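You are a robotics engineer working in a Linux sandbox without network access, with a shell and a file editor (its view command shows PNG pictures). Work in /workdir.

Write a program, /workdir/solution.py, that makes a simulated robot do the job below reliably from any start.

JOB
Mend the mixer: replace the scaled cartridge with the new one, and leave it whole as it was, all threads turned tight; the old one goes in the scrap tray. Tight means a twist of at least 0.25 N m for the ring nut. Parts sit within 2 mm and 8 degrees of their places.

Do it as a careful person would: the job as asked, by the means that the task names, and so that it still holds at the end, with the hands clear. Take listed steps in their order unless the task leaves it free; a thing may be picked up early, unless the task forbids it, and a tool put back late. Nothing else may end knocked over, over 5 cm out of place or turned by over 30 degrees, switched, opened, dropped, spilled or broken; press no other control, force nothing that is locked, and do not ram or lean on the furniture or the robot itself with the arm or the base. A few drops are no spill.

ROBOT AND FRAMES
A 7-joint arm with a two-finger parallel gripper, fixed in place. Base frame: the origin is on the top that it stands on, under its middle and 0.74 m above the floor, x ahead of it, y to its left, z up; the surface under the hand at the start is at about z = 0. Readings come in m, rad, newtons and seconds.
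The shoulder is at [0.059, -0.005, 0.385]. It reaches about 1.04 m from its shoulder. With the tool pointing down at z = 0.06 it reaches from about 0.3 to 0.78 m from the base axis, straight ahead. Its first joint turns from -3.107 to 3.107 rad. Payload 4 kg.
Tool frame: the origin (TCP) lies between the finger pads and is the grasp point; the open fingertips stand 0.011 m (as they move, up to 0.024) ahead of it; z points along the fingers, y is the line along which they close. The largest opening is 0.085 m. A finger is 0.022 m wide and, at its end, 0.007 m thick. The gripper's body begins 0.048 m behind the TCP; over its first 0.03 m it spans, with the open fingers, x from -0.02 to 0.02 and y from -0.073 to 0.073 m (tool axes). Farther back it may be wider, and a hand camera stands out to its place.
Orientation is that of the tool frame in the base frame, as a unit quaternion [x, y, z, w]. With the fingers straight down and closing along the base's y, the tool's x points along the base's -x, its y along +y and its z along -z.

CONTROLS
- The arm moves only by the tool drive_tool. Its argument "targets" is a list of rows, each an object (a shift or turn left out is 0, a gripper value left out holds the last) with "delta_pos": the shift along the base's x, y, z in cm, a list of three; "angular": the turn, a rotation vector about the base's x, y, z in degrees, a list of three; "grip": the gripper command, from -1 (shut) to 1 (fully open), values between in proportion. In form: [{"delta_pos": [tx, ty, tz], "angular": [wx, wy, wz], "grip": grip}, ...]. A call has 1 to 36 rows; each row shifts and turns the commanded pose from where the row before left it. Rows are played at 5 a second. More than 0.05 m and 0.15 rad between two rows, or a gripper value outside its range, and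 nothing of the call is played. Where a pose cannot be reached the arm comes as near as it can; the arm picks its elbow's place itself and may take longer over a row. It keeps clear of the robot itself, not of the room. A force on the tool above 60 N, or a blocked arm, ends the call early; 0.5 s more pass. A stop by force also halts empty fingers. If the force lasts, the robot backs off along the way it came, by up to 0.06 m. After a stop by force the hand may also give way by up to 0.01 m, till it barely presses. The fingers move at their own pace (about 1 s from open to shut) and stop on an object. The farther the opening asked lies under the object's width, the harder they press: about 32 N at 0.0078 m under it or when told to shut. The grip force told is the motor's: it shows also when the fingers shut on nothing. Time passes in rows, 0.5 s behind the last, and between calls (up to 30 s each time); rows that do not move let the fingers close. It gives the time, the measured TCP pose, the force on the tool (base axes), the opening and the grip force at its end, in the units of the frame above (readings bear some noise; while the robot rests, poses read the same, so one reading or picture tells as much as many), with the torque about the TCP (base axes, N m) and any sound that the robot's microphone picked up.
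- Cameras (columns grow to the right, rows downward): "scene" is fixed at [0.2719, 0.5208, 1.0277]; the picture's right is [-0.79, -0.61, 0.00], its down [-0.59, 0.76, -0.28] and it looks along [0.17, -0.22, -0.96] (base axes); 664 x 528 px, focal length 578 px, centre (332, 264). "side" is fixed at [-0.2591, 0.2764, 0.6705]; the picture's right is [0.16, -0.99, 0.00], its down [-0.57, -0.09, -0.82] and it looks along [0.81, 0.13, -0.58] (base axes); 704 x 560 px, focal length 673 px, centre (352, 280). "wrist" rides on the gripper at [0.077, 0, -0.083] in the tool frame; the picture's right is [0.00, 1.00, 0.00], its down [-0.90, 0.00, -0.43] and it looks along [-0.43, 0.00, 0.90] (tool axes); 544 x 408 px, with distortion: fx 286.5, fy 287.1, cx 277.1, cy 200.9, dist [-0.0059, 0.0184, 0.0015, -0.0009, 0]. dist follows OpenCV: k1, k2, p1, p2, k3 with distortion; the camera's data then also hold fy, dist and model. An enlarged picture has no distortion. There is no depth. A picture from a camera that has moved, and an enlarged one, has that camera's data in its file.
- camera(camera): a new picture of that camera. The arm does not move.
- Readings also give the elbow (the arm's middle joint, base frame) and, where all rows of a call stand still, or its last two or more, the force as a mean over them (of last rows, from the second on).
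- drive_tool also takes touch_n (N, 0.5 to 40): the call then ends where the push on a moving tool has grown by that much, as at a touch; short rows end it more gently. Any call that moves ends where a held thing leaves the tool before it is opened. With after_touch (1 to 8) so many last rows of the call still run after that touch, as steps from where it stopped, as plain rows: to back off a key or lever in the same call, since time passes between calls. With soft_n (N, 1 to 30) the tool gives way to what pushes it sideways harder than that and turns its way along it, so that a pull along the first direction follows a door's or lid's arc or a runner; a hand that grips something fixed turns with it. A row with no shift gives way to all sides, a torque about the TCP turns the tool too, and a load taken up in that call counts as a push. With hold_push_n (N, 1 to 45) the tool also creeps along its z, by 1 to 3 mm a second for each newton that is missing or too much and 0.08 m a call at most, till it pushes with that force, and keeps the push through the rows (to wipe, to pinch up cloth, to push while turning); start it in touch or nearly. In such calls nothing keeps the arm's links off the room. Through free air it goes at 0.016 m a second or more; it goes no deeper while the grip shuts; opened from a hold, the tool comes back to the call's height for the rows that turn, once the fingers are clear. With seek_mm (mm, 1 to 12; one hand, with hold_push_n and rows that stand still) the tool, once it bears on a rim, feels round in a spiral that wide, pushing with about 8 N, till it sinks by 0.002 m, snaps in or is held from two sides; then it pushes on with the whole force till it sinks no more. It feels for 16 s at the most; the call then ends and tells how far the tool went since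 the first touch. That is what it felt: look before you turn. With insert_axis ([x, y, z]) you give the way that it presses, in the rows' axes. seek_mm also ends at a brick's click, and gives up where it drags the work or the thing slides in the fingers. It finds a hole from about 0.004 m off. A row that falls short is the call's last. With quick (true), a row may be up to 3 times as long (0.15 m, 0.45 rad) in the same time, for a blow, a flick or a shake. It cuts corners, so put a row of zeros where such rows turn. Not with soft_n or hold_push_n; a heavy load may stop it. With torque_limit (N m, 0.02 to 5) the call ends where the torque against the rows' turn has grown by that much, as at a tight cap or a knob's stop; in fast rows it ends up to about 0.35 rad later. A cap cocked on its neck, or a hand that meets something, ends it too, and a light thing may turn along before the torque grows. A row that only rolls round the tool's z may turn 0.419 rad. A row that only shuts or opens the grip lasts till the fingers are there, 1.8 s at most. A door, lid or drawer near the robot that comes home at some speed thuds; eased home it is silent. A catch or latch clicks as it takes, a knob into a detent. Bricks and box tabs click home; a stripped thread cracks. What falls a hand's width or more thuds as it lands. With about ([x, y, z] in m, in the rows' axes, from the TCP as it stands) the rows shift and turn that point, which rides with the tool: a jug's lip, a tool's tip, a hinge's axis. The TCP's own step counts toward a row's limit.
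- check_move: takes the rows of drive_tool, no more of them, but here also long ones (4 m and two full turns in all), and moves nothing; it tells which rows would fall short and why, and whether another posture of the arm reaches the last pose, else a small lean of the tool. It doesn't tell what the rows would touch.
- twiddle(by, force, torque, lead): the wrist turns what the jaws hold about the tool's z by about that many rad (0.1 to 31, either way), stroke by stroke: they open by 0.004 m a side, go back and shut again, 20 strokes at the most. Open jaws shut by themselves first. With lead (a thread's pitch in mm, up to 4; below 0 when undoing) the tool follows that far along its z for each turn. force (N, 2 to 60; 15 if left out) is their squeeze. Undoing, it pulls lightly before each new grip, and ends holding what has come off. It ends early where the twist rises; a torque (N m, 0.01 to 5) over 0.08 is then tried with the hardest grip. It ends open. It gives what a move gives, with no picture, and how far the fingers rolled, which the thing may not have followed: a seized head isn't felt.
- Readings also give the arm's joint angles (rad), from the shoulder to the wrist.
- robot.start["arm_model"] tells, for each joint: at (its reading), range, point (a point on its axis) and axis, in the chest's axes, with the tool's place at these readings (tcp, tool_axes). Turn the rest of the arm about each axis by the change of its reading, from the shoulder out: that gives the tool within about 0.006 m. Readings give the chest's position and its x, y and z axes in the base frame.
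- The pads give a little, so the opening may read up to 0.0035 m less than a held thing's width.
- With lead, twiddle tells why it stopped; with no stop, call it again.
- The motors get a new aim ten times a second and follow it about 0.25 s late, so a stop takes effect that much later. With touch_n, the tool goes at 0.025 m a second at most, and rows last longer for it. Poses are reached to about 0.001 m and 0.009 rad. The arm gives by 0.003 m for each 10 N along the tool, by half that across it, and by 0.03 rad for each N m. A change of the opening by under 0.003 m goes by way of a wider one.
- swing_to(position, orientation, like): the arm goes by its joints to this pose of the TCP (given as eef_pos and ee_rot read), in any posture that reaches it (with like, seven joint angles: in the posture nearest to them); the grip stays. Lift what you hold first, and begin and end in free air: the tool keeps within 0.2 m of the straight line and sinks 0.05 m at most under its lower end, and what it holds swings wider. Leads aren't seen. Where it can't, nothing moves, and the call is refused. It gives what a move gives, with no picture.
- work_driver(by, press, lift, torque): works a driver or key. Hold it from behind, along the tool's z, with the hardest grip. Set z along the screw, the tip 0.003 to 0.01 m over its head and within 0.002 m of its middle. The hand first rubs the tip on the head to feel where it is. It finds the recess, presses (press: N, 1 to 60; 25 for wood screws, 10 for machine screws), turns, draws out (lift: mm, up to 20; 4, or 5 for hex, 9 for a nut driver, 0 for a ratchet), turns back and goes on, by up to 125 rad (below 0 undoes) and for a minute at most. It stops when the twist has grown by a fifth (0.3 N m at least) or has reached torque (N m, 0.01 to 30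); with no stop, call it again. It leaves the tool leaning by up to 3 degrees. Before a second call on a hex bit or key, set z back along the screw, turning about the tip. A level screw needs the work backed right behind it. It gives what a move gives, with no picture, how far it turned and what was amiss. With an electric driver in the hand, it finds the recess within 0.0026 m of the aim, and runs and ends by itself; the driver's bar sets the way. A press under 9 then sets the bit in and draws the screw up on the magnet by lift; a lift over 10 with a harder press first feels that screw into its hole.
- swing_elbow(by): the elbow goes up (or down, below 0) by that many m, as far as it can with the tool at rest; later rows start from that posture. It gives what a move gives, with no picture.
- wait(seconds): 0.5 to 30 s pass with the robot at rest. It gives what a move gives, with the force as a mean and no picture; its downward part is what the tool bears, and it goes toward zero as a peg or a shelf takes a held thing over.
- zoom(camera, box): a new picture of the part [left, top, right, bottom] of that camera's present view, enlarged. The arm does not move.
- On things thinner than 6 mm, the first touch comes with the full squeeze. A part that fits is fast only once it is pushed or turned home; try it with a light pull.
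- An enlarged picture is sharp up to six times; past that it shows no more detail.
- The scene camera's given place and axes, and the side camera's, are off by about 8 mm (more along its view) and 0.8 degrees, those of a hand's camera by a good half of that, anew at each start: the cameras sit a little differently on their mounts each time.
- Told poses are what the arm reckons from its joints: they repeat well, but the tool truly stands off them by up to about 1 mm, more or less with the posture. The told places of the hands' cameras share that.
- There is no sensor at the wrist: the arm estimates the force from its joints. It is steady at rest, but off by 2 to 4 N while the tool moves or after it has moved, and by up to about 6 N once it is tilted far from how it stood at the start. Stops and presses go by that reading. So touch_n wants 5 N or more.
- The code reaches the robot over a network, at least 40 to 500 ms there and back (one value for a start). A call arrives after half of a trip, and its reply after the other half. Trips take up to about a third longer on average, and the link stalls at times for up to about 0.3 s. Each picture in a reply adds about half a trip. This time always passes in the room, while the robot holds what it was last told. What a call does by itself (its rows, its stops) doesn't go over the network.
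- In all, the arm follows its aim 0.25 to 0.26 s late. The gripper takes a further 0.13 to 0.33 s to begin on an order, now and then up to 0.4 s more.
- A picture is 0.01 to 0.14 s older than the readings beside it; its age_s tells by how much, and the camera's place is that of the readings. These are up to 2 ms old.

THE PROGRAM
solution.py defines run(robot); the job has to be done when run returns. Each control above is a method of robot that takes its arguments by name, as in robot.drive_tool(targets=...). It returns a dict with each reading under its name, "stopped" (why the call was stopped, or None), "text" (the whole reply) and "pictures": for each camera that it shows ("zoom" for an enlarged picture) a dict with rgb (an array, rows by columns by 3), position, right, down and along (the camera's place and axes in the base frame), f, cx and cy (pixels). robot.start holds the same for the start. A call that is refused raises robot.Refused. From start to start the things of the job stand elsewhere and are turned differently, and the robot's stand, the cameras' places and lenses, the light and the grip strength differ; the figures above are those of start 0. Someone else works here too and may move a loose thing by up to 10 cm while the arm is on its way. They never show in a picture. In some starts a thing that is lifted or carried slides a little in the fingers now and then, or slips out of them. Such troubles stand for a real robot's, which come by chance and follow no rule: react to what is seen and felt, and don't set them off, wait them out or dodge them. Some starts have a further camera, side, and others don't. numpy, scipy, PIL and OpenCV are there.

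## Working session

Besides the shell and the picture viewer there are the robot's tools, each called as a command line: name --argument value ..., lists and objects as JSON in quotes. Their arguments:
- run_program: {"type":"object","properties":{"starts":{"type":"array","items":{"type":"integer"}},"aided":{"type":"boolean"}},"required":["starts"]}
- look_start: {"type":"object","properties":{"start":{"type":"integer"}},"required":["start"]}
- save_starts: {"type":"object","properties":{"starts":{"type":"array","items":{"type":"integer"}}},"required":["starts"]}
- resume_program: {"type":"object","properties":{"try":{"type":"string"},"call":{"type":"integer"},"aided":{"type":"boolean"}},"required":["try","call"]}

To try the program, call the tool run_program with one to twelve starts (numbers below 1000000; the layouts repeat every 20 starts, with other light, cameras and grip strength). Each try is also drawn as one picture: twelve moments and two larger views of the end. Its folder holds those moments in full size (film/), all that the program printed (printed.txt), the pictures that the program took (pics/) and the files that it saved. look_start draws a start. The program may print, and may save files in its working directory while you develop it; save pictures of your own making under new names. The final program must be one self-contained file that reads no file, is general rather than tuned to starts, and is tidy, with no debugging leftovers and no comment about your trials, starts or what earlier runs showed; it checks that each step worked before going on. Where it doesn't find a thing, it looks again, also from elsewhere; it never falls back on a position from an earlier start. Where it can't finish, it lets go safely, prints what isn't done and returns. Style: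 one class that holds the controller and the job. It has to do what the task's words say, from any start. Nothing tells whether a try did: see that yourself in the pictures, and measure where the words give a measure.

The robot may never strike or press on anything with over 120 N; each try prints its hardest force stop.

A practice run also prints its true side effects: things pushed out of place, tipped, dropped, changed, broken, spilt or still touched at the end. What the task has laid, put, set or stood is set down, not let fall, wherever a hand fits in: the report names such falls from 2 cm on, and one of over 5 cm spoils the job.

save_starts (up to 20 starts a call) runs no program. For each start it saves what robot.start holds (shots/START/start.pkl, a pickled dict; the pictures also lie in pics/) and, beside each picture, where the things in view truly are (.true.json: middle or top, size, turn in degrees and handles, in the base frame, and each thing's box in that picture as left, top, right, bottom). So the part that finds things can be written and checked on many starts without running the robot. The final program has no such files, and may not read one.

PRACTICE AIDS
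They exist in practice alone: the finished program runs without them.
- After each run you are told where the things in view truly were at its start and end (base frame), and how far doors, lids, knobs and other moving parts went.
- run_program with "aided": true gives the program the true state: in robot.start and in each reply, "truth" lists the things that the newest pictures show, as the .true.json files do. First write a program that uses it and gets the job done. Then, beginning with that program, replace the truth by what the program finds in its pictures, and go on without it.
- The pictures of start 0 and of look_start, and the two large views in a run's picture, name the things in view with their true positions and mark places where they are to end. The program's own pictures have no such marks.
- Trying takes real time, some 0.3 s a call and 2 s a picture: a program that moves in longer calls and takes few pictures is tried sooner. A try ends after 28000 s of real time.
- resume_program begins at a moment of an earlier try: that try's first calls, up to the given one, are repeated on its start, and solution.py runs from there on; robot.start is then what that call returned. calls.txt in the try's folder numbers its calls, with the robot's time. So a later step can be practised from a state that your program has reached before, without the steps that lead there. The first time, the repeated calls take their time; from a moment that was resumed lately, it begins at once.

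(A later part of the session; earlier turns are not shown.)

View /workdir/runs/015_start1/film.png

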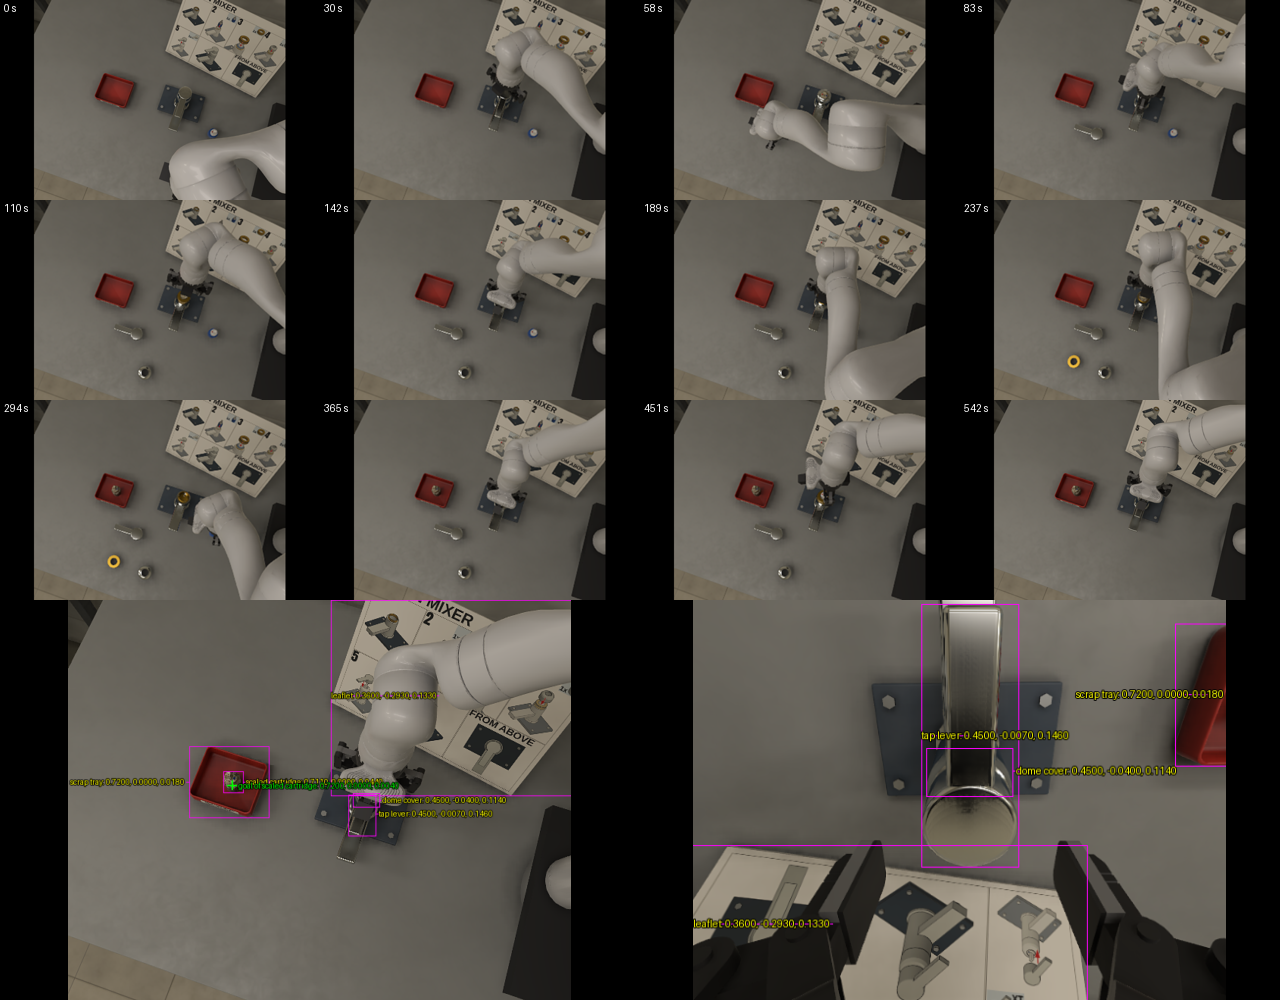

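```bash
cd /workdir; ls runs/015_start1 | head -30; wc runs/015_start1/log.txt; grep -E "STEP|SETBACK|FIT" runs/015_start1/log.txt | cut -c1-200
```

```text
calls.txt
film
film.png
log.txt
pics
printed.txt
rec.pkl
solution.py
  384  7233 53375 runs/015_start1/log.txt
STEP survey
   FIT 4 recognise<spot<survey ['mixer'] score=0.262 at=[ 0.4526 -0.0408  0.    ] d=[ 2.5 -0.9  0. ] [ 0.   0.  -0.4]  cpu=0.07
   FIT 4 recognise<spot<survey ['mixer'] score=0.225 at=[ 0.4528 -0.0408  0.    ] d=[-0.5 -1.2  0. ] [ 0.   0.  -0.5]  cpu=0.07
   FIT 4 recognise<spot<survey ['mixer'] score=0.219 at=[ 0.4526 -0.0412  0.    ] d=[10.6  7.3  0. ] [ 0.   0.  -7.9]  cpu=0.07
   FIT 4 recognise<spot<survey ['mixer'] score=0.258 at=[ 0.4526 -0.0409  0.    ] d=[ 0.6 -3.4  0. ] [0. 0. 7.]  cpu=0.07
   FIT 7 calibrate<survey<logged [] score=0.233 at=[ 0.4554 -0.0376  0.0057] d=[ 3.2 -2.7  5.7] [0.  0.  0.5]  cpu=0.13
   FIT 7 calibrate<survey<logged [] score=0.185 at=[ 0.4556 -0.0377  0.0054] d=[-3.2  2.9  5.4] [0.  0.  0.4]  cpu=0.12
   FIT 7 calibrate<survey<logged ['mixer'] score=0.292 at=[ 0.4487 -0.04    0.    ] d=[-2.4  6.7  0. ] [ 0.   0.  -0.1]  cpu=0.26 trim [-1.9188  1.7647  7.0272] [-0.2614 -0.0875 -0.0225]
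   FIT 7 calibrate<survey<logged ['mixer'] score=0.302 at=[ 0.4487 -0.04    0.    ] d=[0. 0. 0.] [0. 0. 0.]  cpu=0.22 trim [-1.9188  1.7647  7.0272] [-0.2614 -0.0875 -0.0225]
   FIT 7 calibrate<survey<logged ['mixer'] score=0.432 at=[ 0.4488 -0.0398  0.    ] d=[ 0.2 -0.1  0. ] [ 0.  0. -0.]  cpu=0.13 trim [-1.8697  1.6683  7.2411] [-0.2352 -0.0972 -0.0348]
STEP find_loose
   FIT 17 recognise<spot<find_loose ['tray'] score=0.181 at=[ 0.7241 -0.0054  0.    ] d=[-1.5 -1.1  0. ] [ 0.   0.  -0.5]  cpu=0.05
   FIT 17 recognise<spot<find_loose ['tray'] score=0.141 at=[ 0.7142 -0.0153  0.    ] d=[-2.   3.9  0. ] [ 0.   0.  -0.4]  cpu=0.05
   FIT 17 recognise<spot<find_loose ['tray'] score=0.176 at=[ 0.7241 -0.0054  0.    ] d=[-0.8 -2.4  0. ] [0.  0.  6.9]  cpu=0.05
   FIT 17 recognise<spot<find_loose ['tray'] score=0.175 at=[ 0.7241 -0.0054  0.    ] d=[-0.  -1.8  0. ] [ 0.  0. -8.]  cpu=0.05
   FIT 19 recognise<spot<find_loose ['old'] score=0.245 at=[0.3025 0.0402 0.    ] d=[0.2 0.2 0. ] [ 0.   0.  -2.6]  cpu=0.05
   FIT 19 recognise<spot<find_loose ['old'] score=0.236 at=[0.3025 0.0402 0.    ] d=[0.2 0.2 0. ] [0.  0.  2.2]  cpu=0.05
   FIT 19 recognise<spot<find_loose ['old'] score=0.234 at=[0.3025 0.0402 0.    ] d=[0.3 0.2 0. ] [ 0.   0.  -0.7]  cpu=0.05
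   FIT 19 recognise<spot<find_loose ['old'] score=0.228 at=[0.3025 0.0402 0.    ] d=[0.4 0.2 0. ] [0.  0.  0.7]  cpu=0.05
STEP take_off lever
   FIT 21 sight_mixer<inspect<pick ['mixer'] score=0.454 at=[ 0.4488 -0.0398  0.    ] d=[0. 0. 0.] [ 0.  0. -0.]  cpu=0.03
   FIT 22 inspect<pick<take_off ['lever'] score=0.228 at=[ 0.4491 -0.0395  0.13  ] d=[ 0.3 -0.2 -0.5] [ 0.6 -0.2 -1.4] err=[ 0.1  0.8 -0.4] yaw=-1 tilt=0.6/1 cpu=0.04
   FIT 32 check_hold<lower<take_off ['lever'] score=0.174 at=[0.5723 0.1354 0.0461] d=[-0.7  0.1  0.8] [-0.  -0.1  1.8] err=[-1.4  0.4  0.6] yaw=1 tilt=0.2/1 cpu=0.04
   FIT 32 check_hold<lower<take_off ['lever'] score=0.194 at=[0.5705 0.1351 0.045 ] d=[-2.6 -0.2 -0.3] [0.  2.7 1.6] err=[-2.5  0.  -2.2] yaw=1 tilt=2.8/1 cpu=0.05
STEP take_off dome
   FIT 41 sight_mixer<inspect<pick ['mixer'] score=0.457 at=[ 0.4488 -0.0398  0.    ] d=[0. 0. 0.] [ 0.  0. -0.]  cpu=0.03
   FIT 42 inspect<pick<take_off ['dome'] score=0.246 at=[ 0.4488 -0.0398  0.098 ] d=[0. 0. 0.] [ 0.  0. -0.] err=[-1.2  0.2  0.2] yaw=-0 tilt=0.0/0 cpu=0.05
   FIT 52 check_hold<lower<take_off ['dome'] score=0.294 at=[0.4992 0.2602 0.0455] d=[-0.1 -0.7  0.2] [ 0. -0.  0.] err=[-0.8  0.2  0.7] yaw=0 tilt=0.2/0 cpu=0.05
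   FIT 52 check_hold<lower<take_off ['dome'] score=0.297 at=[0.4994 0.2602 0.0456] d=[-0.1 -0.9  0.3] [ 0. -0.  0.] err=[-0.7  0.2  0.8] yaw=0 tilt=0.2/0 cpu=0.06
STEP take_off nut
   FIT 61 sight_mixer<inspect<pick ['mixer'] score=0.456 at=[ 0.4488 -0.0398  0.    ] d=[0. 0. 0.] [ 0.  0. -0.]  cpu=0.04
   FIT 62 inspect<pick<take_off ['nut'] score=0.217 at=[ 0.4489 -0.04    0.0994] d=[-0.2 -0.   0.4] [ 0.1  0.4 -0. ] err=[-1.1  0.1  0.1] yaw=-0 tilt=0.4/0 cpu=0.05
   FIT 105 check_hold<lower<take_off ['nut'] score=0.263 at=[0.6232 0.2601 0.0451] d=[-0.1  0.1 -0.4] [ 0.   0.1 -0. ] err=[-0.7 -0.9 -0.2] yaw=-3 tilt=0.2/0 cpu=0.05
   FIT 105 check_hold<lower<take_off ['nut'] score=0.264 at=[0.6231 0.2601 0.0449] d=[-0.   0.1 -0.6] [ 0.   0.1 -0. ] err=[-0.8 -0.9 -0.4] yaw=-3 tilt=0.1/0 cpu=0.06
STEP scrap
   FIT 114 sight_mixer<inspect<pick ['mixer'] score=0.457 at=[ 0.4491 -0.0399  0.    ] d=[-0.2 -0.3  0. ] [ 0.  0. -0.]  cpu=0.04
   FIT 115 inspect<pick<scrap ['old'] score=0.202 at=[ 0.4492 -0.0398  0.0756] d=[ 0.1 -0.   0.6] [0.  0.2 0.3] err=[-0.8  0.3  0.6] yaw=0 tilt=0.2/0 cpu=0.03
   FIT 127 recognise<spot<scrap ['tray'] score=0.240 at=[ 0.7163  0.0001 -0.    ] d=[2.6 7.6 0. ] [ 0.  0. -0.]  cpu=0.05
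   FIT 127 recognise<spot<scrap ['tray'] score=0.213 at=[ 0.7262 -0.0125 -0.    ] d=[3.6 2.2 0. ] [ 0.   0.  -0.3]  cpu=0.05
   FIT 127 recognise<spot<scrap ['tray'] score=0.241 at=[ 0.7163  0.0001 -0.    ] d=[0.8 3.6 0. ] [0.  0.  7.4]  cpu=0.05
   FIT 127 recognise<spot<scrap ['tray'] score=0.211 at=[ 0.7264  0.0103 -0.    ] d=[ 7.6 -4.6  0. ] [ 0.   0.  -7.8]  cpu=0.05
   FIT 131 check_hold<lower<scrap ['old'] score=0.205 at=[0.7095 0.     0.0486] d=[-0. -0.  0.] [-0. -0.  0.] err=[-1.5  0.2  0.6] yaw=0 tilt=0.3/0 cpu=0.05
   FIT 131 check_hold<lower<scrap ['old'] score=0.205 at=[0.7095 0.     0.0486] d=[-0. -0.  0.] [-0. -0.  0.] err=[-1.5  0.2  0.6] yaw=0 tilt=0.3/0 cpu=0.05
   FIT 136 confirm<scrap<logged ['old'] score=0.214 at=[ 0.7101 -0.      0.004 ] d=[-0.2 -0.1  0. ] [ 0.   0.  -0.4] err=[-0.9 -0.   0. ] yaw=-0 tilt=0.0/0 cpu=0.06
STEP put_on new
   FIT 141 recognise<spot<search ['new'] score=0.289 at=[0.2983 0.0394 0.    ] d=[-0.4  0.2  0. ] [ 0.  0. -5.] err=[-1.7 -0.6  0. ] yaw=1 tilt=0.0/0 cpu=0.06
   FIT 141 recognise<spot<search ['new'] score=0.282 at=[0.2983 0.0395 0.    ] d=[-0.3  0.   0. ] [0. 0. 4.] err=[-1.7 -0.5  0. ] yaw=-5 tilt=0.0/0 cpu=0.06
   FIT 141 recognise<spot<search ['new'] score=0.267 at=[0.2983 0.0394 0.    ] d=[-1.3 -0.3  0. ] [ 0.   0.  -4.7] err=[-1.7 -0.6  0. ] yaw=-89 tilt=0.0/0 cpu=0.06
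   FIT 141 recognise<spot<search ['new'] score=0.242 at=[0.2984 0.0395 0.    ] d=[-0.3  0.3  0. ] [ 0.  0. -2.] err=[-1.6 -0.5  0. ] yaw=19 tilt=0.0/0 cpu=0.06
   FIT 142 confirm<pick<put_on ['new'] score=0.301 at=[0.2983 0.0394 0.    ] d=[0. 0. 0.] [0. 0. 0.] err=[-1.7 -0.6  0. ] yaw=1 tilt=0.0/0 cpu=0.07
   FIT 145 confirm<pick<put_on ['new'] score=0.320 at=[0.2986 0.0394 0.    ] d=[ 0.  -0.2  0. ] [ 0.   0.  -1.1] err=[-1.4 -0.6  0. ] yaw=-0 tilt=0.0/0 cpu=0.06
   FIT 147 confirm<pick<put_on ['new'] score=0.298 at=[0.2982 0.0392 0.    ] d=[-0.2  0.3  0. ] [ 0.   0.  -0.3] err=[-1.8 -0.8  0. ] yaw=-0 tilt=0.0/0 cpu=0.06
   FIT 152 check_hold<seat<put_on ['new'] score=0.326 at=[ 0.4495 -0.0402  0.1348] d=[ 0.  -0.8 -0.1] [-0.2 -0.1 -0. ] err=[-1.5 -0.3  0.8] yaw=-0 tilt=0.1/0 cpu=0.06
   FIT 152 check_hold<seat<put_on ['new'] score=0.330 at=[ 0.4497 -0.0402  0.135 ] d=[ 0.1 -0.9  0. ] [-0.2 -0.1 -0. ] err=[-1.3 -0.3  1. ] yaw=-0 tilt=0.1/0 cpu=0.07
   FIT 153 sight_mixer<seat<put_on ['mixer'] score=0.422 at=[ 0.4491 -0.0399  0.    ] d=[-0.  0.  0.] [ 0.  0. -0.]  cpu=0.03
   FIT 161 sight_mixer<inspect<put_on ['mixer'] score=0.419 at=[ 0.4491 -0.0399  0.    ] d=[-0.  0.  0.] [ 0.  0. -0.]  cpu=0.04
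   FIT 162 inspect<put_on<logged ['new'] score=0.239 at=[ 0.4491 -0.0401  0.0766] d=[-0.1  0.   1.6] [ 0.2 -0.2 -0.4] err=[-0.7 -0.2  1.6] yaw=-0 tilt=0.3/0 cpu=0.04
STEP put_on nut
   FIT 166 recognise<spot<search ['nut'] score=0.304 at=[ 0.6231  0.2598 -0.    ] d=[0.2 0.3 0. ] [0. 0. 0.] err=[-0.9 -0.2 -0.3] yaw=132 tilt=0.0/0 cpu=0.06
   FIT 169 confirm<pick<put_on ['nut'] score=0.261 at=[ 0.623   0.2594 -0.    ] d=[-0.1 -0.4  0. ] [ 0.  0. -0.] err=[-1.  -0.6 -0.3] yaw=132 tilt=0.0/0 cpu=0.06
   FIT 171 confirm<pick<put_on ['nut'] score=0.263 at=[ 0.623   0.2594 -0.    ] d=[-0.  0.  0.] [ 0.  0. -0.] err=[-1.  -0.6 -0.3] yaw=132 tilt=0.0/0 cpu=0.06
   FIT 176 check_hold<seat<put_on ['nut'] score=0.245 at=[ 0.4485 -0.0405  0.1848] d=[ 0.6  0.3 -0.1] [ 0. -0.  0.] err=[-1.4  0.6 -0.5] yaw=132 tilt=0.2/0 cpu=0.07
   FIT 176 check_hold<seat<put_on ['nut'] score=0.250 at=[ 0.4489 -0.0405  0.1852] d=[0.9 0.4 0.3] [ 0.1 -0.1  0. ] err=[-1.1  0.6 -0.1] yaw=132 tilt=0.2/0 cpu=0.07
   FIT 177 sight_mixer<seat<put_on ['mixer'] score=0.422 at=[ 0.4488 -0.0397  0.    ] d=[0.2 0.4 0. ] [ 0.  0. -0.]  cpu=0.05
   FIT 227 sight_mixer<inspect<put_on ['mixer'] score=0.393 at=[ 0.4488 -0.0397  0.    ] d=[0. 0. 0.] [ 0.  0. -0.]  cpu=0.04
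   FIT 228 inspect<put_on<logged ['nut'] score=0.166 at=[ 0.4487 -0.0399  0.0988] d=[-0.2  0.1 -0.2] [-0.2 -0.3  0. ] err=[-1.4  0.  -0.5] yaw=-87 tilt=0.3/0 cpu=0.05
STEP put_on dome
   FIT 232 recognise<spot<search ['dome'] score=0.322 at=[ 0.4984  0.2609 -0.    ] d=[-0.3 -0.3  0. ] [0. 0. 0.] err=[-0.6 -0.1  0.2] yaw=-90 tilt=0.0/0 cpu=0.05
   FIT 235 confirm<pick<put_on ['dome'] score=0.363 at=[ 0.4987  0.2606 -0.    ] d=[ 0.2 -0.3  0. ] [ 0.  0. -0.] err=[-0.3 -0.4  0.2] yaw=-90 tilt=0.0/0 cpu=0.06
   FIT 237 confirm<pick<put_on ['dome'] score=0.334 at=[ 0.4983  0.2606 -0.    ] d=[-0.4 -0.   0. ] [ 0.  0. -0.] err=[-0.7 -0.4  0.2] yaw=-90 tilt=0.0/0 cpu=0.05
   FIT 242 check_hold<seat<put_on ['dome'] score=0.298 at=[ 0.4494 -0.0394  0.1851] d=[0.4 0.3 0.1] [-0.1  0.2  0. ] err=[-0.6 -0.4  0.3] yaw=-90 tilt=0.3/0 cpu=0.05
   FIT 242 check_hold<seat<put_on ['dome'] score=0.303 at=[ 0.4495 -0.0393  0.1852] d=[0.5 0.3 0.2] [-0.1  0.2  0. ] err=[-0.5 -0.4  0.4] yaw=-90 tilt=0.3/0 cpu=0.06
   FIT 243 sight_mixer<seat<put_on ['mixer'] score=0.352 at=[ 0.449 -0.04   0.   ] d=[-0.3 -0.2  0. ] [ 0.  0. -0.]  cpu=0.04
   FIT 252 sight_mixer<inspect<put_on ['mixer'] score=0.415 at=[ 0.449 -0.04   0.   ] d=[0. 0. 0.] [ 0.  0. -0.]  cpu=0.04
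   FIT 253 inspect<put_on<logged ['dome'] score=0.184 at=[ 0.4489 -0.04    0.0987] d=[-0.   0.1  0.7] [ 0.3  0.1 -0. ] err=[-1.  -0.   0.9] yaw=30 tilt=0.3/0 cpu=0.06
STEP put_on lever
   FIT 257 recognise<spot<search ['lever'] score=0.224 at=[0.5755 0.1342 0.    ] d=[ 0.1 -0.4  0. ] [ 0.   0.  -0.1] err=[-1.2 -0.8 -0.5] yaw=-0 tilt=0.0/0 cpu=0.05
   FIT 257 recognise<spot<search ['lever'] score=0.180 at=[0.6856 0.1345 0.    ] d=[0.5 0.5 0. ] [0.  0.  0.4] err=[42.3 -0.8 -0.5] yaw=-180 tilt=0.0/0 cpu=0.04
   FIT 257 recognise<spot<search ['lever'] score=0.216 at=[0.5755 0.1341 0.    ] d=[0.1 2.3 0. ] [ 0.   0.  -7.6] err=[-1.2 -1.  -0.5] yaw=-0 tilt=0.0/0 cpu=0.05
   FIT 257 recognise<spot<search ['lever'] score=0.214 at=[0.5758 0.1345 0.    ] d=[ 0.7 -4.4  0. ] [0.  0.  7.2] err=[-0.9 -0.6 -0.5] yaw=-0 tilt=0.0/0 cpu=0.05
   FIT 258 recognise<spot<search ['lever'] score=0.148 at=[0.5763 0.1346 0.    ] d=[-1.   3.5  0. ] [ 0.   0.  -2.1] err=[-1.2  7.1 -0.5] yaw=13 tilt=0.0/0 cpu=0.05
   FIT 258 recognise<spot<search ['lever'] score=0.218 at=[0.5755 0.1343 0.    ] d=[ 0.5 -4.2  0. ] [ 0.   0.  -7.8] err=[-1.2 -0.8 -0.5] yaw=-0 tilt=0.0/0 cpu=0.05
   FIT 258 recognise<spot<search ['lever'] score=0.111 at=[0.6857 0.1382 0.    ] d=[ 4.5 10.7  0. ] [  0.    0.  -10.9] err=[42.5  0.8 -0.5] yaw=-176 tilt=0.0/0 cpu=0.04
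   FIT 258 recognise<spot<search ['lever'] score=0.118 at=[0.6453 0.0775 0.    ] d=[1.9 0.4 0. ] [ 0.   0.  -0.8] err=[ 34.8 -90.8  -0.5] yaw=-91 tilt=0.0/0 cpu=0.05
   FIT 259 recognise<spot<search ['lever'] score=0.098 at=[0.5356 0.0052 0.    ] d=[ 4.1 -3.9  0. ] [ 0.   0.  -0.6] err=[ -74.7 -163.1   -0.5] yaw=-91 tilt=0.0/0 cpu=0.04
   FIT 259 recognise<spot<search ['lever'] score=0.136 at=[ 0.5354 -0.0657  0.    ] d=[-3.3  4.1  0. ] [0.  0.  0.3] err=[ -74.8 -167.4   -0.5] yaw=90 tilt=0.0/0 cpu=0.04
   FIT 259 recognise<spot<search ['lever'] score=0.097 at=[0.5348 0.0051 0.    ] d=[2.5 0.7 0. ] [ 0.   0.  -7.2] err=[ -75.  -163.2   -0.5] yaw=-90 tilt=0.0/0 cpu=0.04
   FIT 259 recognise<spot<search ['lever'] score=0.119 at=[ 0.5346 -0.0624  0.    ] d=[-2.2 -1.   0. ] [0. 0. 7.] err=[ -75.1 -164.1   -0.5] yaw=89 tilt=0.0/0 cpu=0.04
   FIT 260 recognise<spot<search ['lever'] score=0.095 at=[0.4039 0.5076 0.    ] d=[-1.3 -3.2  0. ] [ 0.   0.  -0.6] err=[-206.4  339.3   -0.5] yaw=-91 tilt=0.0/0 cpu=0.03
   FIT 260 recognise<spot<search ['lever'] score=0.069 at=[0.4143 0.5127 0.    ] d=[-1.5 -0.8  0. ] [0. 0. 5.] err=[-197.1  344.5   -0.5] yaw=-92 tilt=0.0/0 cpu=0.03
   FIT 260 recognise<spot<search ['lever'] score=0.088 at=[0.4016 0.4998 0.    ] d=[3.6 3.6 0. ] [ 0.  0. -6.] err=[-207.5  331.5   -0.5] yaw=-89 tilt=0.0/0 cpu=0.03
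   FIT 260 recognise<spot<search ['lever'] score=0.061 at=[0.4285 0.5092 0.    ] d=[-2.3  2.   0. ] [0.  0.  3.4] err=[-188.2  341.6   -0.5] yaw=-102 tilt=0.0/0 cpu=0.03
   FIT 263 confirm<pick<put_on ['lever'] score=0.219 at=[0.5756 0.1352 0.    ] d=[0.1 1.  0. ] [0.  0.  0.1] err=[-1.1  0.2 -0.5] yaw=0 tilt=0.0/0 cpu=0.04
   FIT 266 confirm<pick<put_on ['lever'] score=0.218 at=[0.5753 0.1355 0.    ] d=[-0.3  0.3  0. ] [0.  0.  0.3] err=[-1.4  0.7 -0.5] yaw=0 tilt=0.0/0 cpu=0.05
   FIT 271 check_hold<seat<put_on ['lever'] score=0.210 at=[ 0.4491 -0.0389  0.1849] d=[ 0.3  0.1 -0. ] [-0.  -0.3 -0. ] err=[-1.8 -0.7  0.5] yaw=1 tilt=0.2/0 cpu=0.04
   FIT 271 check_hold<seat<put_on ['lever'] score=0.220 at=[ 0.4491 -0.0385  0.1852] d=[0.8 0.  0.2] [ 0.  -0.8 -1.3] err=[-1.  -0.4  1.1] yaw=-1 tilt=0.7/0 cpu=0.05
   FIT 272 sight_mixer<seat<put_on ['mixer'] score=0.445 at=[ 0.449 -0.04   0.   ] d=[0. 0. 0.] [ 0.  0. -0.]  cpu=0.03
   FIT 281 sight_mixer<inspect<put_on ['mixer'] score=0.448 at=[ 0.4487 -0.0401  0.    ] d=[-0.1  0.4  0. ] [ 0.  0. -0.]  cpu=0.04
   FIT 282 inspect<put_on<logged ['lever'] score=0.246 at=[ 0.4486 -0.0402  0.1317] d=[-0.1  0.   1.2] [ 0.2 -0.3 -0.4] err=[-1.1 -0.   1.4] yaw=1 tilt=0.4/1 cpu=0.05
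STEP let_go
```

```bash
cd /workdir; grep -vE "FIT|LOOK" runs/015_start1/log.txt | sed -E 's/ q=\[[^]]*\]//' | awk '$1>=20 && $1<=40 || $1>=92 && $1<=108 || $1>=146 && $1<=160 || $1>=176 && $1<=186 || $1>=208 && $1<=228 || $1>=243 && $1<=251 || $1>=272' | cut -c1-230
```

```text
STEP survey
STEP find_loose
STEP take_off lever
20 inspect<pick<take_off t=29.7 p=[ 0.4555 -0.038   0.2002] psi=-114.7 lean=0.1 F=[-0.3, 1.1, 0.5] Tz=0.01 w=0.0853  
23 hop<pick<take_off t=32.5 p=[ 0.4551 -0.0383  0.2297] psi=-114.8 lean=-0.1 F=[0.1, 2.1, 1.2] Tz=-0.07 w=0.0853  
24 hop<pick<take_off t=38.7 p=[ 0.4497 -0.0394  0.2297] psi=88.4 lean=0.2 F=[-0.1, 0.3, 0.6] Tz=-0.03 w=0.0724  
25 hop<pick<take_off t=40.1 p=[ 0.4489 -0.0399  0.1906] psi=88.4 lean=0.2 F=[-0.3, -0.1, 1.4] Tz=0.09 w=0.0724  
26 pick<take_off<logged t=42.8 p=[ 0.4493 -0.0397  0.1542] psi=88.4 lean=0.2 F=[0.2, 0.0, 0.1] Tz=0.23 w=0.0724  
27 set_fingers<take_hold<pick t=45.3 p=[ 0.4491 -0.0397  0.1542] psi=88.4 lean=0.2 F=[0.4, 0.0, -0.1] Tz=0.19 w=0.0467  
28 pick<take_off<logged t=47.8 p=[ 0.4497 -0.0392  0.1871] psi=88.4 lean=0.2 F=[0.2, -1.5, -1.9] Tz=-0.1 w=0.0467  
29 hop<lower<take_off t=49.2 p=[ 0.4491 -0.0394  0.2016] psi=88.4 lean=0.2 F=[0.1, 0.1, -0.9] Tz=-0.06 w=0.0467  
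30 hop<lower<take_off t=52.8 p=[0.5742 0.135  0.2022] psi=-0.2 lean=0.1 F=[-1.1, 0.0, -1.1] Tz=-0.11 w=0.0467  
31 hop<lower<take_off t=54.7 p=[0.5741 0.1349 0.0691] psi=-0.3 lean=0.1 F=[-0.5, 0.4, 0.3] Tz=0.04 w=0.0467  
33 lower<take_off<logged t=57.8 p=[0.5755 0.1349 0.0364] psi=-1.9 lean=2.6 F=[0.9, 1.1, -0.3] Tz=0.13 w=0.0467  
34 lower<take_off<logged t=60.7 p=[0.5753 0.135  0.0231] psi=-1.9 lean=2.6 F=[0.2, 0.3, 0.1] Tz=0.11 w=0.0467 stopped in row 10: the force on the tool changed by as much as was asked; the commanded pose now lies on the r 
35 set_fingers<release<lower t=62.5 p=[0.5755 0.1351 0.0235] psi=-1.9 lean=2.6 F=[0.4, -0.1, 0.9] Tz=0.07 w=0.0691  
36 lower<take_off<logged t=63.9 p=[0.5749 0.1348 0.074 ] psi=-1.8 lean=2.6 F=[0.8, 0.1, 1.0] Tz=0.0 w=0.0691  
STEP take_off dome
37 hop<inspect<pick t=65.9 p=[0.5749 0.1351 0.2159] psi=-1.8 lean=3.0 F=[0.0, 0.2, 0.2] Tz=-0.09 w=0.0691  
38 hop<inspect<pick t=69.2 p=[ 0.4484 -0.0402  0.2156] psi=-89.8 lean=0.2 F=[-1.9, -0.5, 1.0] Tz=-0.08 w=0.0691  
39 hop<inspect<pick t=70.4 p=[ 0.4488 -0.04    0.2002] psi=-89.8 lean=0.2 F=[1.0, 0.4, 0.6] Tz=0.0 w=0.0691  
40 inspect<pick<take_off t=71.6 p=[ 0.4486 -0.0399  0.2005] psi=-89.8 lean=0.2 F=[1.3, 0.8, 1.1] Tz=0.03 w=0.0691  
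STEP take_off nut
92 set_fingers<take_hold<reach_for_nut t=189.0 p=[ 0.4495 -0.0399  0.1276] psi=-95.4 lean=-0.0 F=[1.8, -2.2, 0.7] Tz=0.02 w=0.0464  
93 unscrew<pick<take_off t=193.2 p=[ 0.4495 -0.0397  0.1285] psi=84.5 lean=-0.2 F=[4.6, 0.3, -0.2] Tz=-0.07 w=0.0464  
94 unscrew<pick<take_off t=194.7 p=[ 0.4495 -0.0397  0.1285] psi=84.5 lean=-0.2 F=[6.9, -0.4, -10.5] Tz=0.02 w=0.0464  
95 unscrew<pick<take_off t=196.0 p=[ 0.4495 -0.0397  0.1285] psi=84.5 lean=-0.2 F=[4.1, -0.5, 0.0] Tz=0.02 w=0.0464  
96 set_fingers<reach_for_nut<unscrew t=197.6 p=[ 0.4486 -0.0399  0.1285] psi=84.5 lean=-0.2 F=[-0.8, 0.4, 0.6] Tz=0.0 w=0.0608  
97 reach_for_nut<unscrew<pick t=201.5 p=[ 0.4491 -0.0399  0.1276] psi=-95.6 lean=0.1 F=[-0.2, 1.1, 1.4] Tz=-0.02 w=0.0605  
98 set_fingers<take_hold<reach_for_nut t=203.8 p=[ 0.4496 -0.0401  0.1282] psi=-95.4 lean=-0.1 F=[4.6, 1.3, 0.2] Tz=-0.08 w=0.0464  
99 unscrew<pick<take_off t=208.0 p=[ 0.4492 -0.0397  0.1283] psi=84.5 lean=-0.2 F=[0.7, 0.1, 0.4] Tz=0.03 w=0.0464  
100 unscrew<pick<take_off t=209.6 p=[ 0.4489 -0.0394  0.133 ] psi=84.4 lean=-0.2 F=[0.4, -0.1, -1.0] Tz=-0.14 w=0.0464  
101 pick<take_off<logged t=212.8 p=[ 0.4487 -0.0398  0.1874] psi=84.3 lean=-0.2 F=[-0.3, 2.0, 0.2] Tz=-0.13 w=0.0464  
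102 hop<lower<take_off t=214.2 p=[ 0.4486 -0.0399  0.2019] psi=84.4 lean=-0.2 F=[0.2, 0.4, -1.3] Tz=-0.06 w=0.0464  
103 hop<lower<take_off t=217.3 p=[0.6241 0.2606 0.2016] psi=39.8 lean=-0.4 F=[1.5, -0.2, -0.7] Tz=0.04 w=0.0464  
104 hop<lower<take_off t=219.1 p=[0.6243 0.2607 0.0701] psi=39.7 lean=-0.1 F=[1.3, 1.0, 0.2] Tz=-0.01 w=0.0464  
106 lower<take_off<logged t=222.3 p=[0.6245 0.2601 0.0364] psi=39.7 lean=-0.2 F=[1.1, 1.5, 1.6] Tz=0.01 w=0.0464  
107 lower<take_off<logged t=225.1 p=[0.6247 0.2607 0.0249] psi=39.7 lean=-0.2 F=[-0.8, 0.6, 2.0] Tz=0.09 w=0.0464 stopped in row 9: the force on the tool changed by as much as was asked; the commanded pose now lies on the ro 
108 set_fingers<release<lower t=226.8 p=[0.6243 0.2601 0.0248] psi=39.7 lean=-0.2 F=[0.1, -0.2, 1.8] Tz=-0.02 w=0.0683  
STEP scrap
STEP put_on new
146 pick<put_on<logged t=288.9 p=[0.299  0.0393 0.0844] psi=8.8 lean=-12.3 F=[1.0, -0.3, 1.3] Tz=0.08 w=0.034  
148 set_fingers<take_hold<pick t=291.7 p=[0.299  0.0393 0.0844] psi=8.8 lean=-12.3 F=[0.7, 0.3, 1.3] Tz=0.11 w=0.0089  
149 pick<put_on<logged t=293.9 p=[0.2988 0.0394 0.1144] psi=8.8 lean=-12.2 F=[-0.6, -0.1, 0.2] Tz=-0.17 w=0.0089  
150 hop<seat<put_on t=295.6 p=[0.2989 0.0391 0.2197] psi=8.9 lean=-12.2 F=[1.4, -0.5, 2.0] Tz=-0.13 w=0.0089  
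151 hop<seat<put_on t=297.6 p=[ 0.4503 -0.0397  0.2192] psi=0.0 lean=-12.6 F=[-0.8, -0.4, 0.3] Tz=0.0 w=0.0089  
154 seat<put_on<logged t=300.4 p=[ 0.4503 -0.0399  0.2192] psi=0.0 lean=-12.5 F=[-0.3, -1.5, 0.6] Tz=-0.03 w=0.0089  
155 press_home<seat<put_on t=302.3 p=[ 0.4499 -0.0397  0.1939] psi=0.0 lean=-12.5 F=[1.2, 0.4, 2.0] Tz=0.07 w=0.0089  
156 settle<press_home<seat t=303.5 p=[ 0.4502 -0.0398  0.1949] psi=0.0 lean=-12.5 F=[0.5, 0.0, 1.7] Tz=-0.01 w=0.0089  
157 settle<press_home<seat t=304.7 p=[ 0.4491 -0.04    0.1948] psi=0.0 lean=-12.5 F=[0.9, -1.0, 0.5] Tz=-0.07 w=0.0089  
158 press_home<seat<put_on t=308.5 p=[ 0.4493 -0.04    0.1595] psi=0.0 lean=-12.4 F=[-0.4, 0.7, 9.1] Tz=0.17 w=0.0089  
159 set_fingers<release<seat t=310.6 p=[ 0.4492 -0.0401  0.1595] psi=0.0 lean=-12.5 F=[1.5, 0.8, 1.7] Tz=0.08 w=0.0308  
160 inspect<put_on<logged t=312.2 p=[ 0.4489 -0.0401  0.2   ] psi=0.0 lean=-12.5 F=[-1.3, 0.0, 0.2] Tz=-0.12 w=0.0308  
STEP put_on nut
178 seat<put_on<logged t=340.8 p=[ 0.4472 -0.0396  0.2091] psi=0.1 lean=-0.3 F=[0.0, -0.6, 2.7] Tz=-0.02 w=0.0464  
179 press_home<seat<put_on t=344.4 p=[ 0.447  -0.0395  0.1465] psi=0.0 lean=-0.3 F=[0.8, -0.1, 0.9] Tz=0.1 w=0.0464  
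180 settle<press_home<seat t=345.6 p=[ 0.4473 -0.0395  0.1466] psi=0.1 lean=-0.3 F=[0.6, 0.0, 0.8] Tz=0.1 w=0.0464  
181 press_home<seat<put_on t=348.6 p=[ 0.448  -0.0399  0.1279] psi=0.1 lean=-0.3 F=[0.5, -0.8, 2.0] Tz=0.22 w=0.0464 stopped in row 8: the force on the tool changed by as much as was asked; the commanded pose now lies on the ro 
182 set_fingers<release<seat t=350.2 p=[ 0.448  -0.0399  0.1278] psi=0.1 lean=-0.3 F=[0.7, -0.9, 1.7] Tz=0.2 w=0.0689  
183 set_fingers<reach_for_nut<tighten t=351.9 p=[ 0.448  -0.0399  0.1278] psi=0.1 lean=-0.3 F=[0.6, -1.1, 1.9] Tz=0.16 w=0.0597  
184 reach_for_nut<tighten<put_on t=353.9 p=[ 0.4486 -0.0398  0.1272] psi=84.4 lean=0.0 F=[0.0, -1.5, -0.1] Tz=-0.08 w=0.0597  
185 set_fingers<take_hold<reach_for_nut t=356.2 p=[ 0.4495 -0.0398  0.1275] psi=84.1 lean=0.0 F=[2.7, 0.5, -0.5] Tz=-0.12 w=0.0467  
186 tighten<put_on<logged t=360.4 p=[ 0.4495 -0.04    0.1266] psi=-95.6 lean=0.1 F=[4.4, 1.2, 0.3] Tz=-0.05 w=0.0467  
208 reach_for_nut<tighten<put_on t=421.8 p=[ 0.4482 -0.0401  0.1226] psi=84.3 lean=0.0 F=[0.7, -0.2, 0.5] Tz=0.0 w=0.0599  
209 settle<reach_for_nut<tighten t=422.9 p=[ 0.4491 -0.0389  0.1229] psi=83.8 lean=0.0 F=[0.7, 0.3, 0.7] Tz=0.0 w=0.0599  
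210 settle<reach_for_nut<tighten t=424.1 p=[ 0.4483 -0.0398  0.123 ] psi=84.4 lean=0.2 F=[1.1, 0.2, 1.2] Tz=0.06 w=0.0599  
211 set_fingers<take_hold<reach_for_nut t=426.4 p=[ 0.4494 -0.0398  0.1235] psi=84.4 lean=0.1 F=[3.4, 0.8, 3.1] Tz=0.05 w=0.0467  
212 tighten<put_on<logged t=428.2 p=[ 0.4482 -0.0416  0.1234] psi=53.7 lean=0.2 F=[0.9, -0.2, 0.5] Tz=-0.41 w=0.0459 stopped in row 5: the torque grew by the amount asked; the commanded pose is now the measured one 
213 twist_holds<tighten<put_on t=429.7 p=[ 0.4488 -0.041   0.123 ] psi=52.0 lean=-0.1 F=[-1.1, -0.7, -0.3] Tz=0.44 w=0.0459  
214 twist_holds<tighten<put_on t=431.0 p=[ 0.4491 -0.0405  0.1229] psi=49.2 lean=-0.0 F=[0.8, -0.7, 0.3] Tz=0.43 w=0.0464  
215 twist_holds<tighten<put_on t=432.4 p=[ 0.4491 -0.0405  0.1228] psi=46.2 lean=0.1 F=[-0.3, 0.4, 1.1] Tz=0.53 w=0.0467  
216 twist_holds<tighten<put_on t=434.0 p=[ 0.4488 -0.0407  0.1227] psi=43.1 lean=0.1 F=[-0.4, 0.6, -0.4] Tz=0.32 w=0.0467  
217 twist_holds<tighten<put_on t=435.4 p=[ 0.4489 -0.0405  0.1227] psi=40.2 lean=0.2 F=[-0.1, 0.0, 0.5] Tz=0.26 w=0.0467  
218 twist_holds<tighten<put_on t=437.6 p=[ 0.4486 -0.0407  0.1227] psi=36.9 lean=0.2 F=[0.6, 0.7, 0.9] Tz=0.01 w=0.0464  
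219 twist_holds<tighten<put_on t=439.0 p=[ 0.4486 -0.0407  0.1229] psi=34.2 lean=0.2 F=[-1.7, 2.7, 0.0] Tz=0.14 w=0.0464  
220 twist_holds<tighten<put_on t=440.5 p=[ 0.4484 -0.0407  0.1231] psi=31.7 lean=0.2 F=[0.2, 0.9, -1.1] Tz=0.49 w=0.0459  
221 twist_holds<tighten<put_on t=441.9 p=[ 0.4477 -0.041   0.1234] psi=29.1 lean=0.2 F=[-0.9, 1.8, 0.6] Tz=0.52 w=0.0459  
222 twist_holds<tighten<put_on t=443.7 p=[ 0.448  -0.0407  0.1237] psi=26.0 lean=-0.0 F=[-3.4, 1.6, 0.6] Tz=0.32 w=0.0464  
223 twist_holds<tighten<put_on t=445.4 p=[ 0.4482 -0.0406  0.1237] psi=22.8 lean=0.2 F=[-1.3, 3.4, 0.8] Tz=0.45 w=0.0467  
224 twist_holds<tighten<put_on t=446.9 p=[ 0.449  -0.0402  0.1237] psi=19.8 lean=0.3 F=[-0.6, 3.3, 1.4] Tz=0.18 w=0.0467  
225 set_fingers<release<tighten t=449.3 p=[ 0.4492 -0.0413  0.1232] psi=19.0 lean=0.3 F=[0.7, -0.1, 1.4] Tz=0.03 w=0.0689  
226 inspect<put_on<logged t=450.6 p=[ 0.4483 -0.0412  0.1997] psi=19.0 lean=0.4 F=[0.2, -1.3, 1.4] Tz=-0.11 w=0.0689  
STEP put_on dome
244 seat<put_on<logged t=477.6 p=[ 0.4503 -0.0394  0.2087] psi=0.5 lean=0.2 F=[2.7, 0.4, 0.4] Tz=0.03 w=0.0521  
245 press_home<seat<put_on t=481.1 p=[ 0.4501 -0.0395  0.1446] psi=0.5 lean=0.1 F=[0.5, 0.3, 0.8] Tz=0.09 w=0.0521  
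246 settle<press_home<seat t=482.3 p=[ 0.4502 -0.0395  0.1445] psi=0.5 lean=0.2 F=[0.9, 0.5, 0.7] Tz=0.06 w=0.0521  
247 settle<press_home<seat t=483.5 p=[ 0.4492 -0.0409  0.1445] psi=-0.1 lean=0.2 F=[0.0, -0.5, 0.4] Tz=0.13 w=0.0521  
248 settle<press_home<seat t=484.7 p=[ 0.4501 -0.0395  0.1454] psi=0.3 lean=0.3 F=[0.0, -0.2, 1.8] Tz=-0.02 w=0.0521  
249 press_home<seat<put_on t=488.0 p=[ 0.45   -0.0399  0.1222] psi=0.3 lean=0.3 F=[1.7, -1.0, 2.9] Tz=0.29 w=0.0521 stopped in row 10: the force on the tool changed by as much as was asked; the commanded pose now lies on the r ['h
250 set_fingers<release<seat t=489.7 p=[ 0.45   -0.0399  0.1222] psi=0.5 lean=0.3 F=[1.7, -0.7, 2.6] Tz=0.23 w=0.074  
251 inspect<put_on<logged t=491.1 p=[ 0.45   -0.0397  0.2003] psi=0.5 lean=0.5 F=[0.8, -0.3, 2.2] Tz=-0.16 w=0.074  
STEP put_on lever
273 seat<put_on<logged t=525.0 p=[ 0.4496 -0.0385  0.2095] psi=89.4 lean=-0.2 F=[0.6, -0.4, -1.4] Tz=0.02 w=0.0467  
274 press_home<seat<put_on t=527.2 p=[ 0.449  -0.0383  0.1834] psi=89.4 lean=-0.5 F=[0.7, -0.6, 0.3] Tz=0.15 w=0.0467  
275 settle<press_home<seat t=528.6 p=[ 0.4496 -0.0396  0.184 ] psi=89.4 lean=-0.5 F=[0.4, 0.4, 1.1] Tz=0.05 w=0.0467  
276 settle<press_home<seat t=529.8 p=[ 0.4499 -0.0397  0.1839] psi=89.8 lean=-0.2 F=[0.9, -0.1, 0.5] Tz=0.05 w=0.0467  
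277 settle<press_home<seat t=531.0 p=[ 0.4485 -0.0402  0.1838] psi=89.4 lean=-0.2 F=[0.3, 0.8, 0.6] Tz=0.08 w=0.0467  
278 press_home<seat<put_on t=534.6 p=[ 0.4489 -0.0403  0.1559] psi=89.4 lean=-0.2 F=[0.4, 0.2, 1.0] Tz=0.18 w=0.0467 stopped in row 11: the force on the tool changed by as much as was asked; the commanded pose now lies on the r 
279 set_fingers<release<seat t=536.4 p=[ 0.4489 -0.0403  0.1558] psi=89.4 lean=-0.2 F=[0.6, 0.5, 0.7] Tz=0.16 w=0.0691  
280 inspect<put_on<logged t=537.8 p=[ 0.4487 -0.0401  0.1997] psi=89.3 lean=-0.1 F=[0.1, -0.2, -0.9] Tz=-0.12 w=0.0691  
STEP let_go
283 set_fingers<let_go<logged t=541.1 p=[ 0.4487 -0.0401  0.1996] psi=89.4 lean=-0.1 F=[-0.2, -0.6, 0.4] Tz=-0.05 w=0.0699  
284 let_go<logged<<module> t=542.3 p=[ 0.4487 -0.0401  0.1996] psi=89.4 lean=-0.1 F=[-0.7, -0.4, 0.5] Tz=-0.06 w=0.0699  
```

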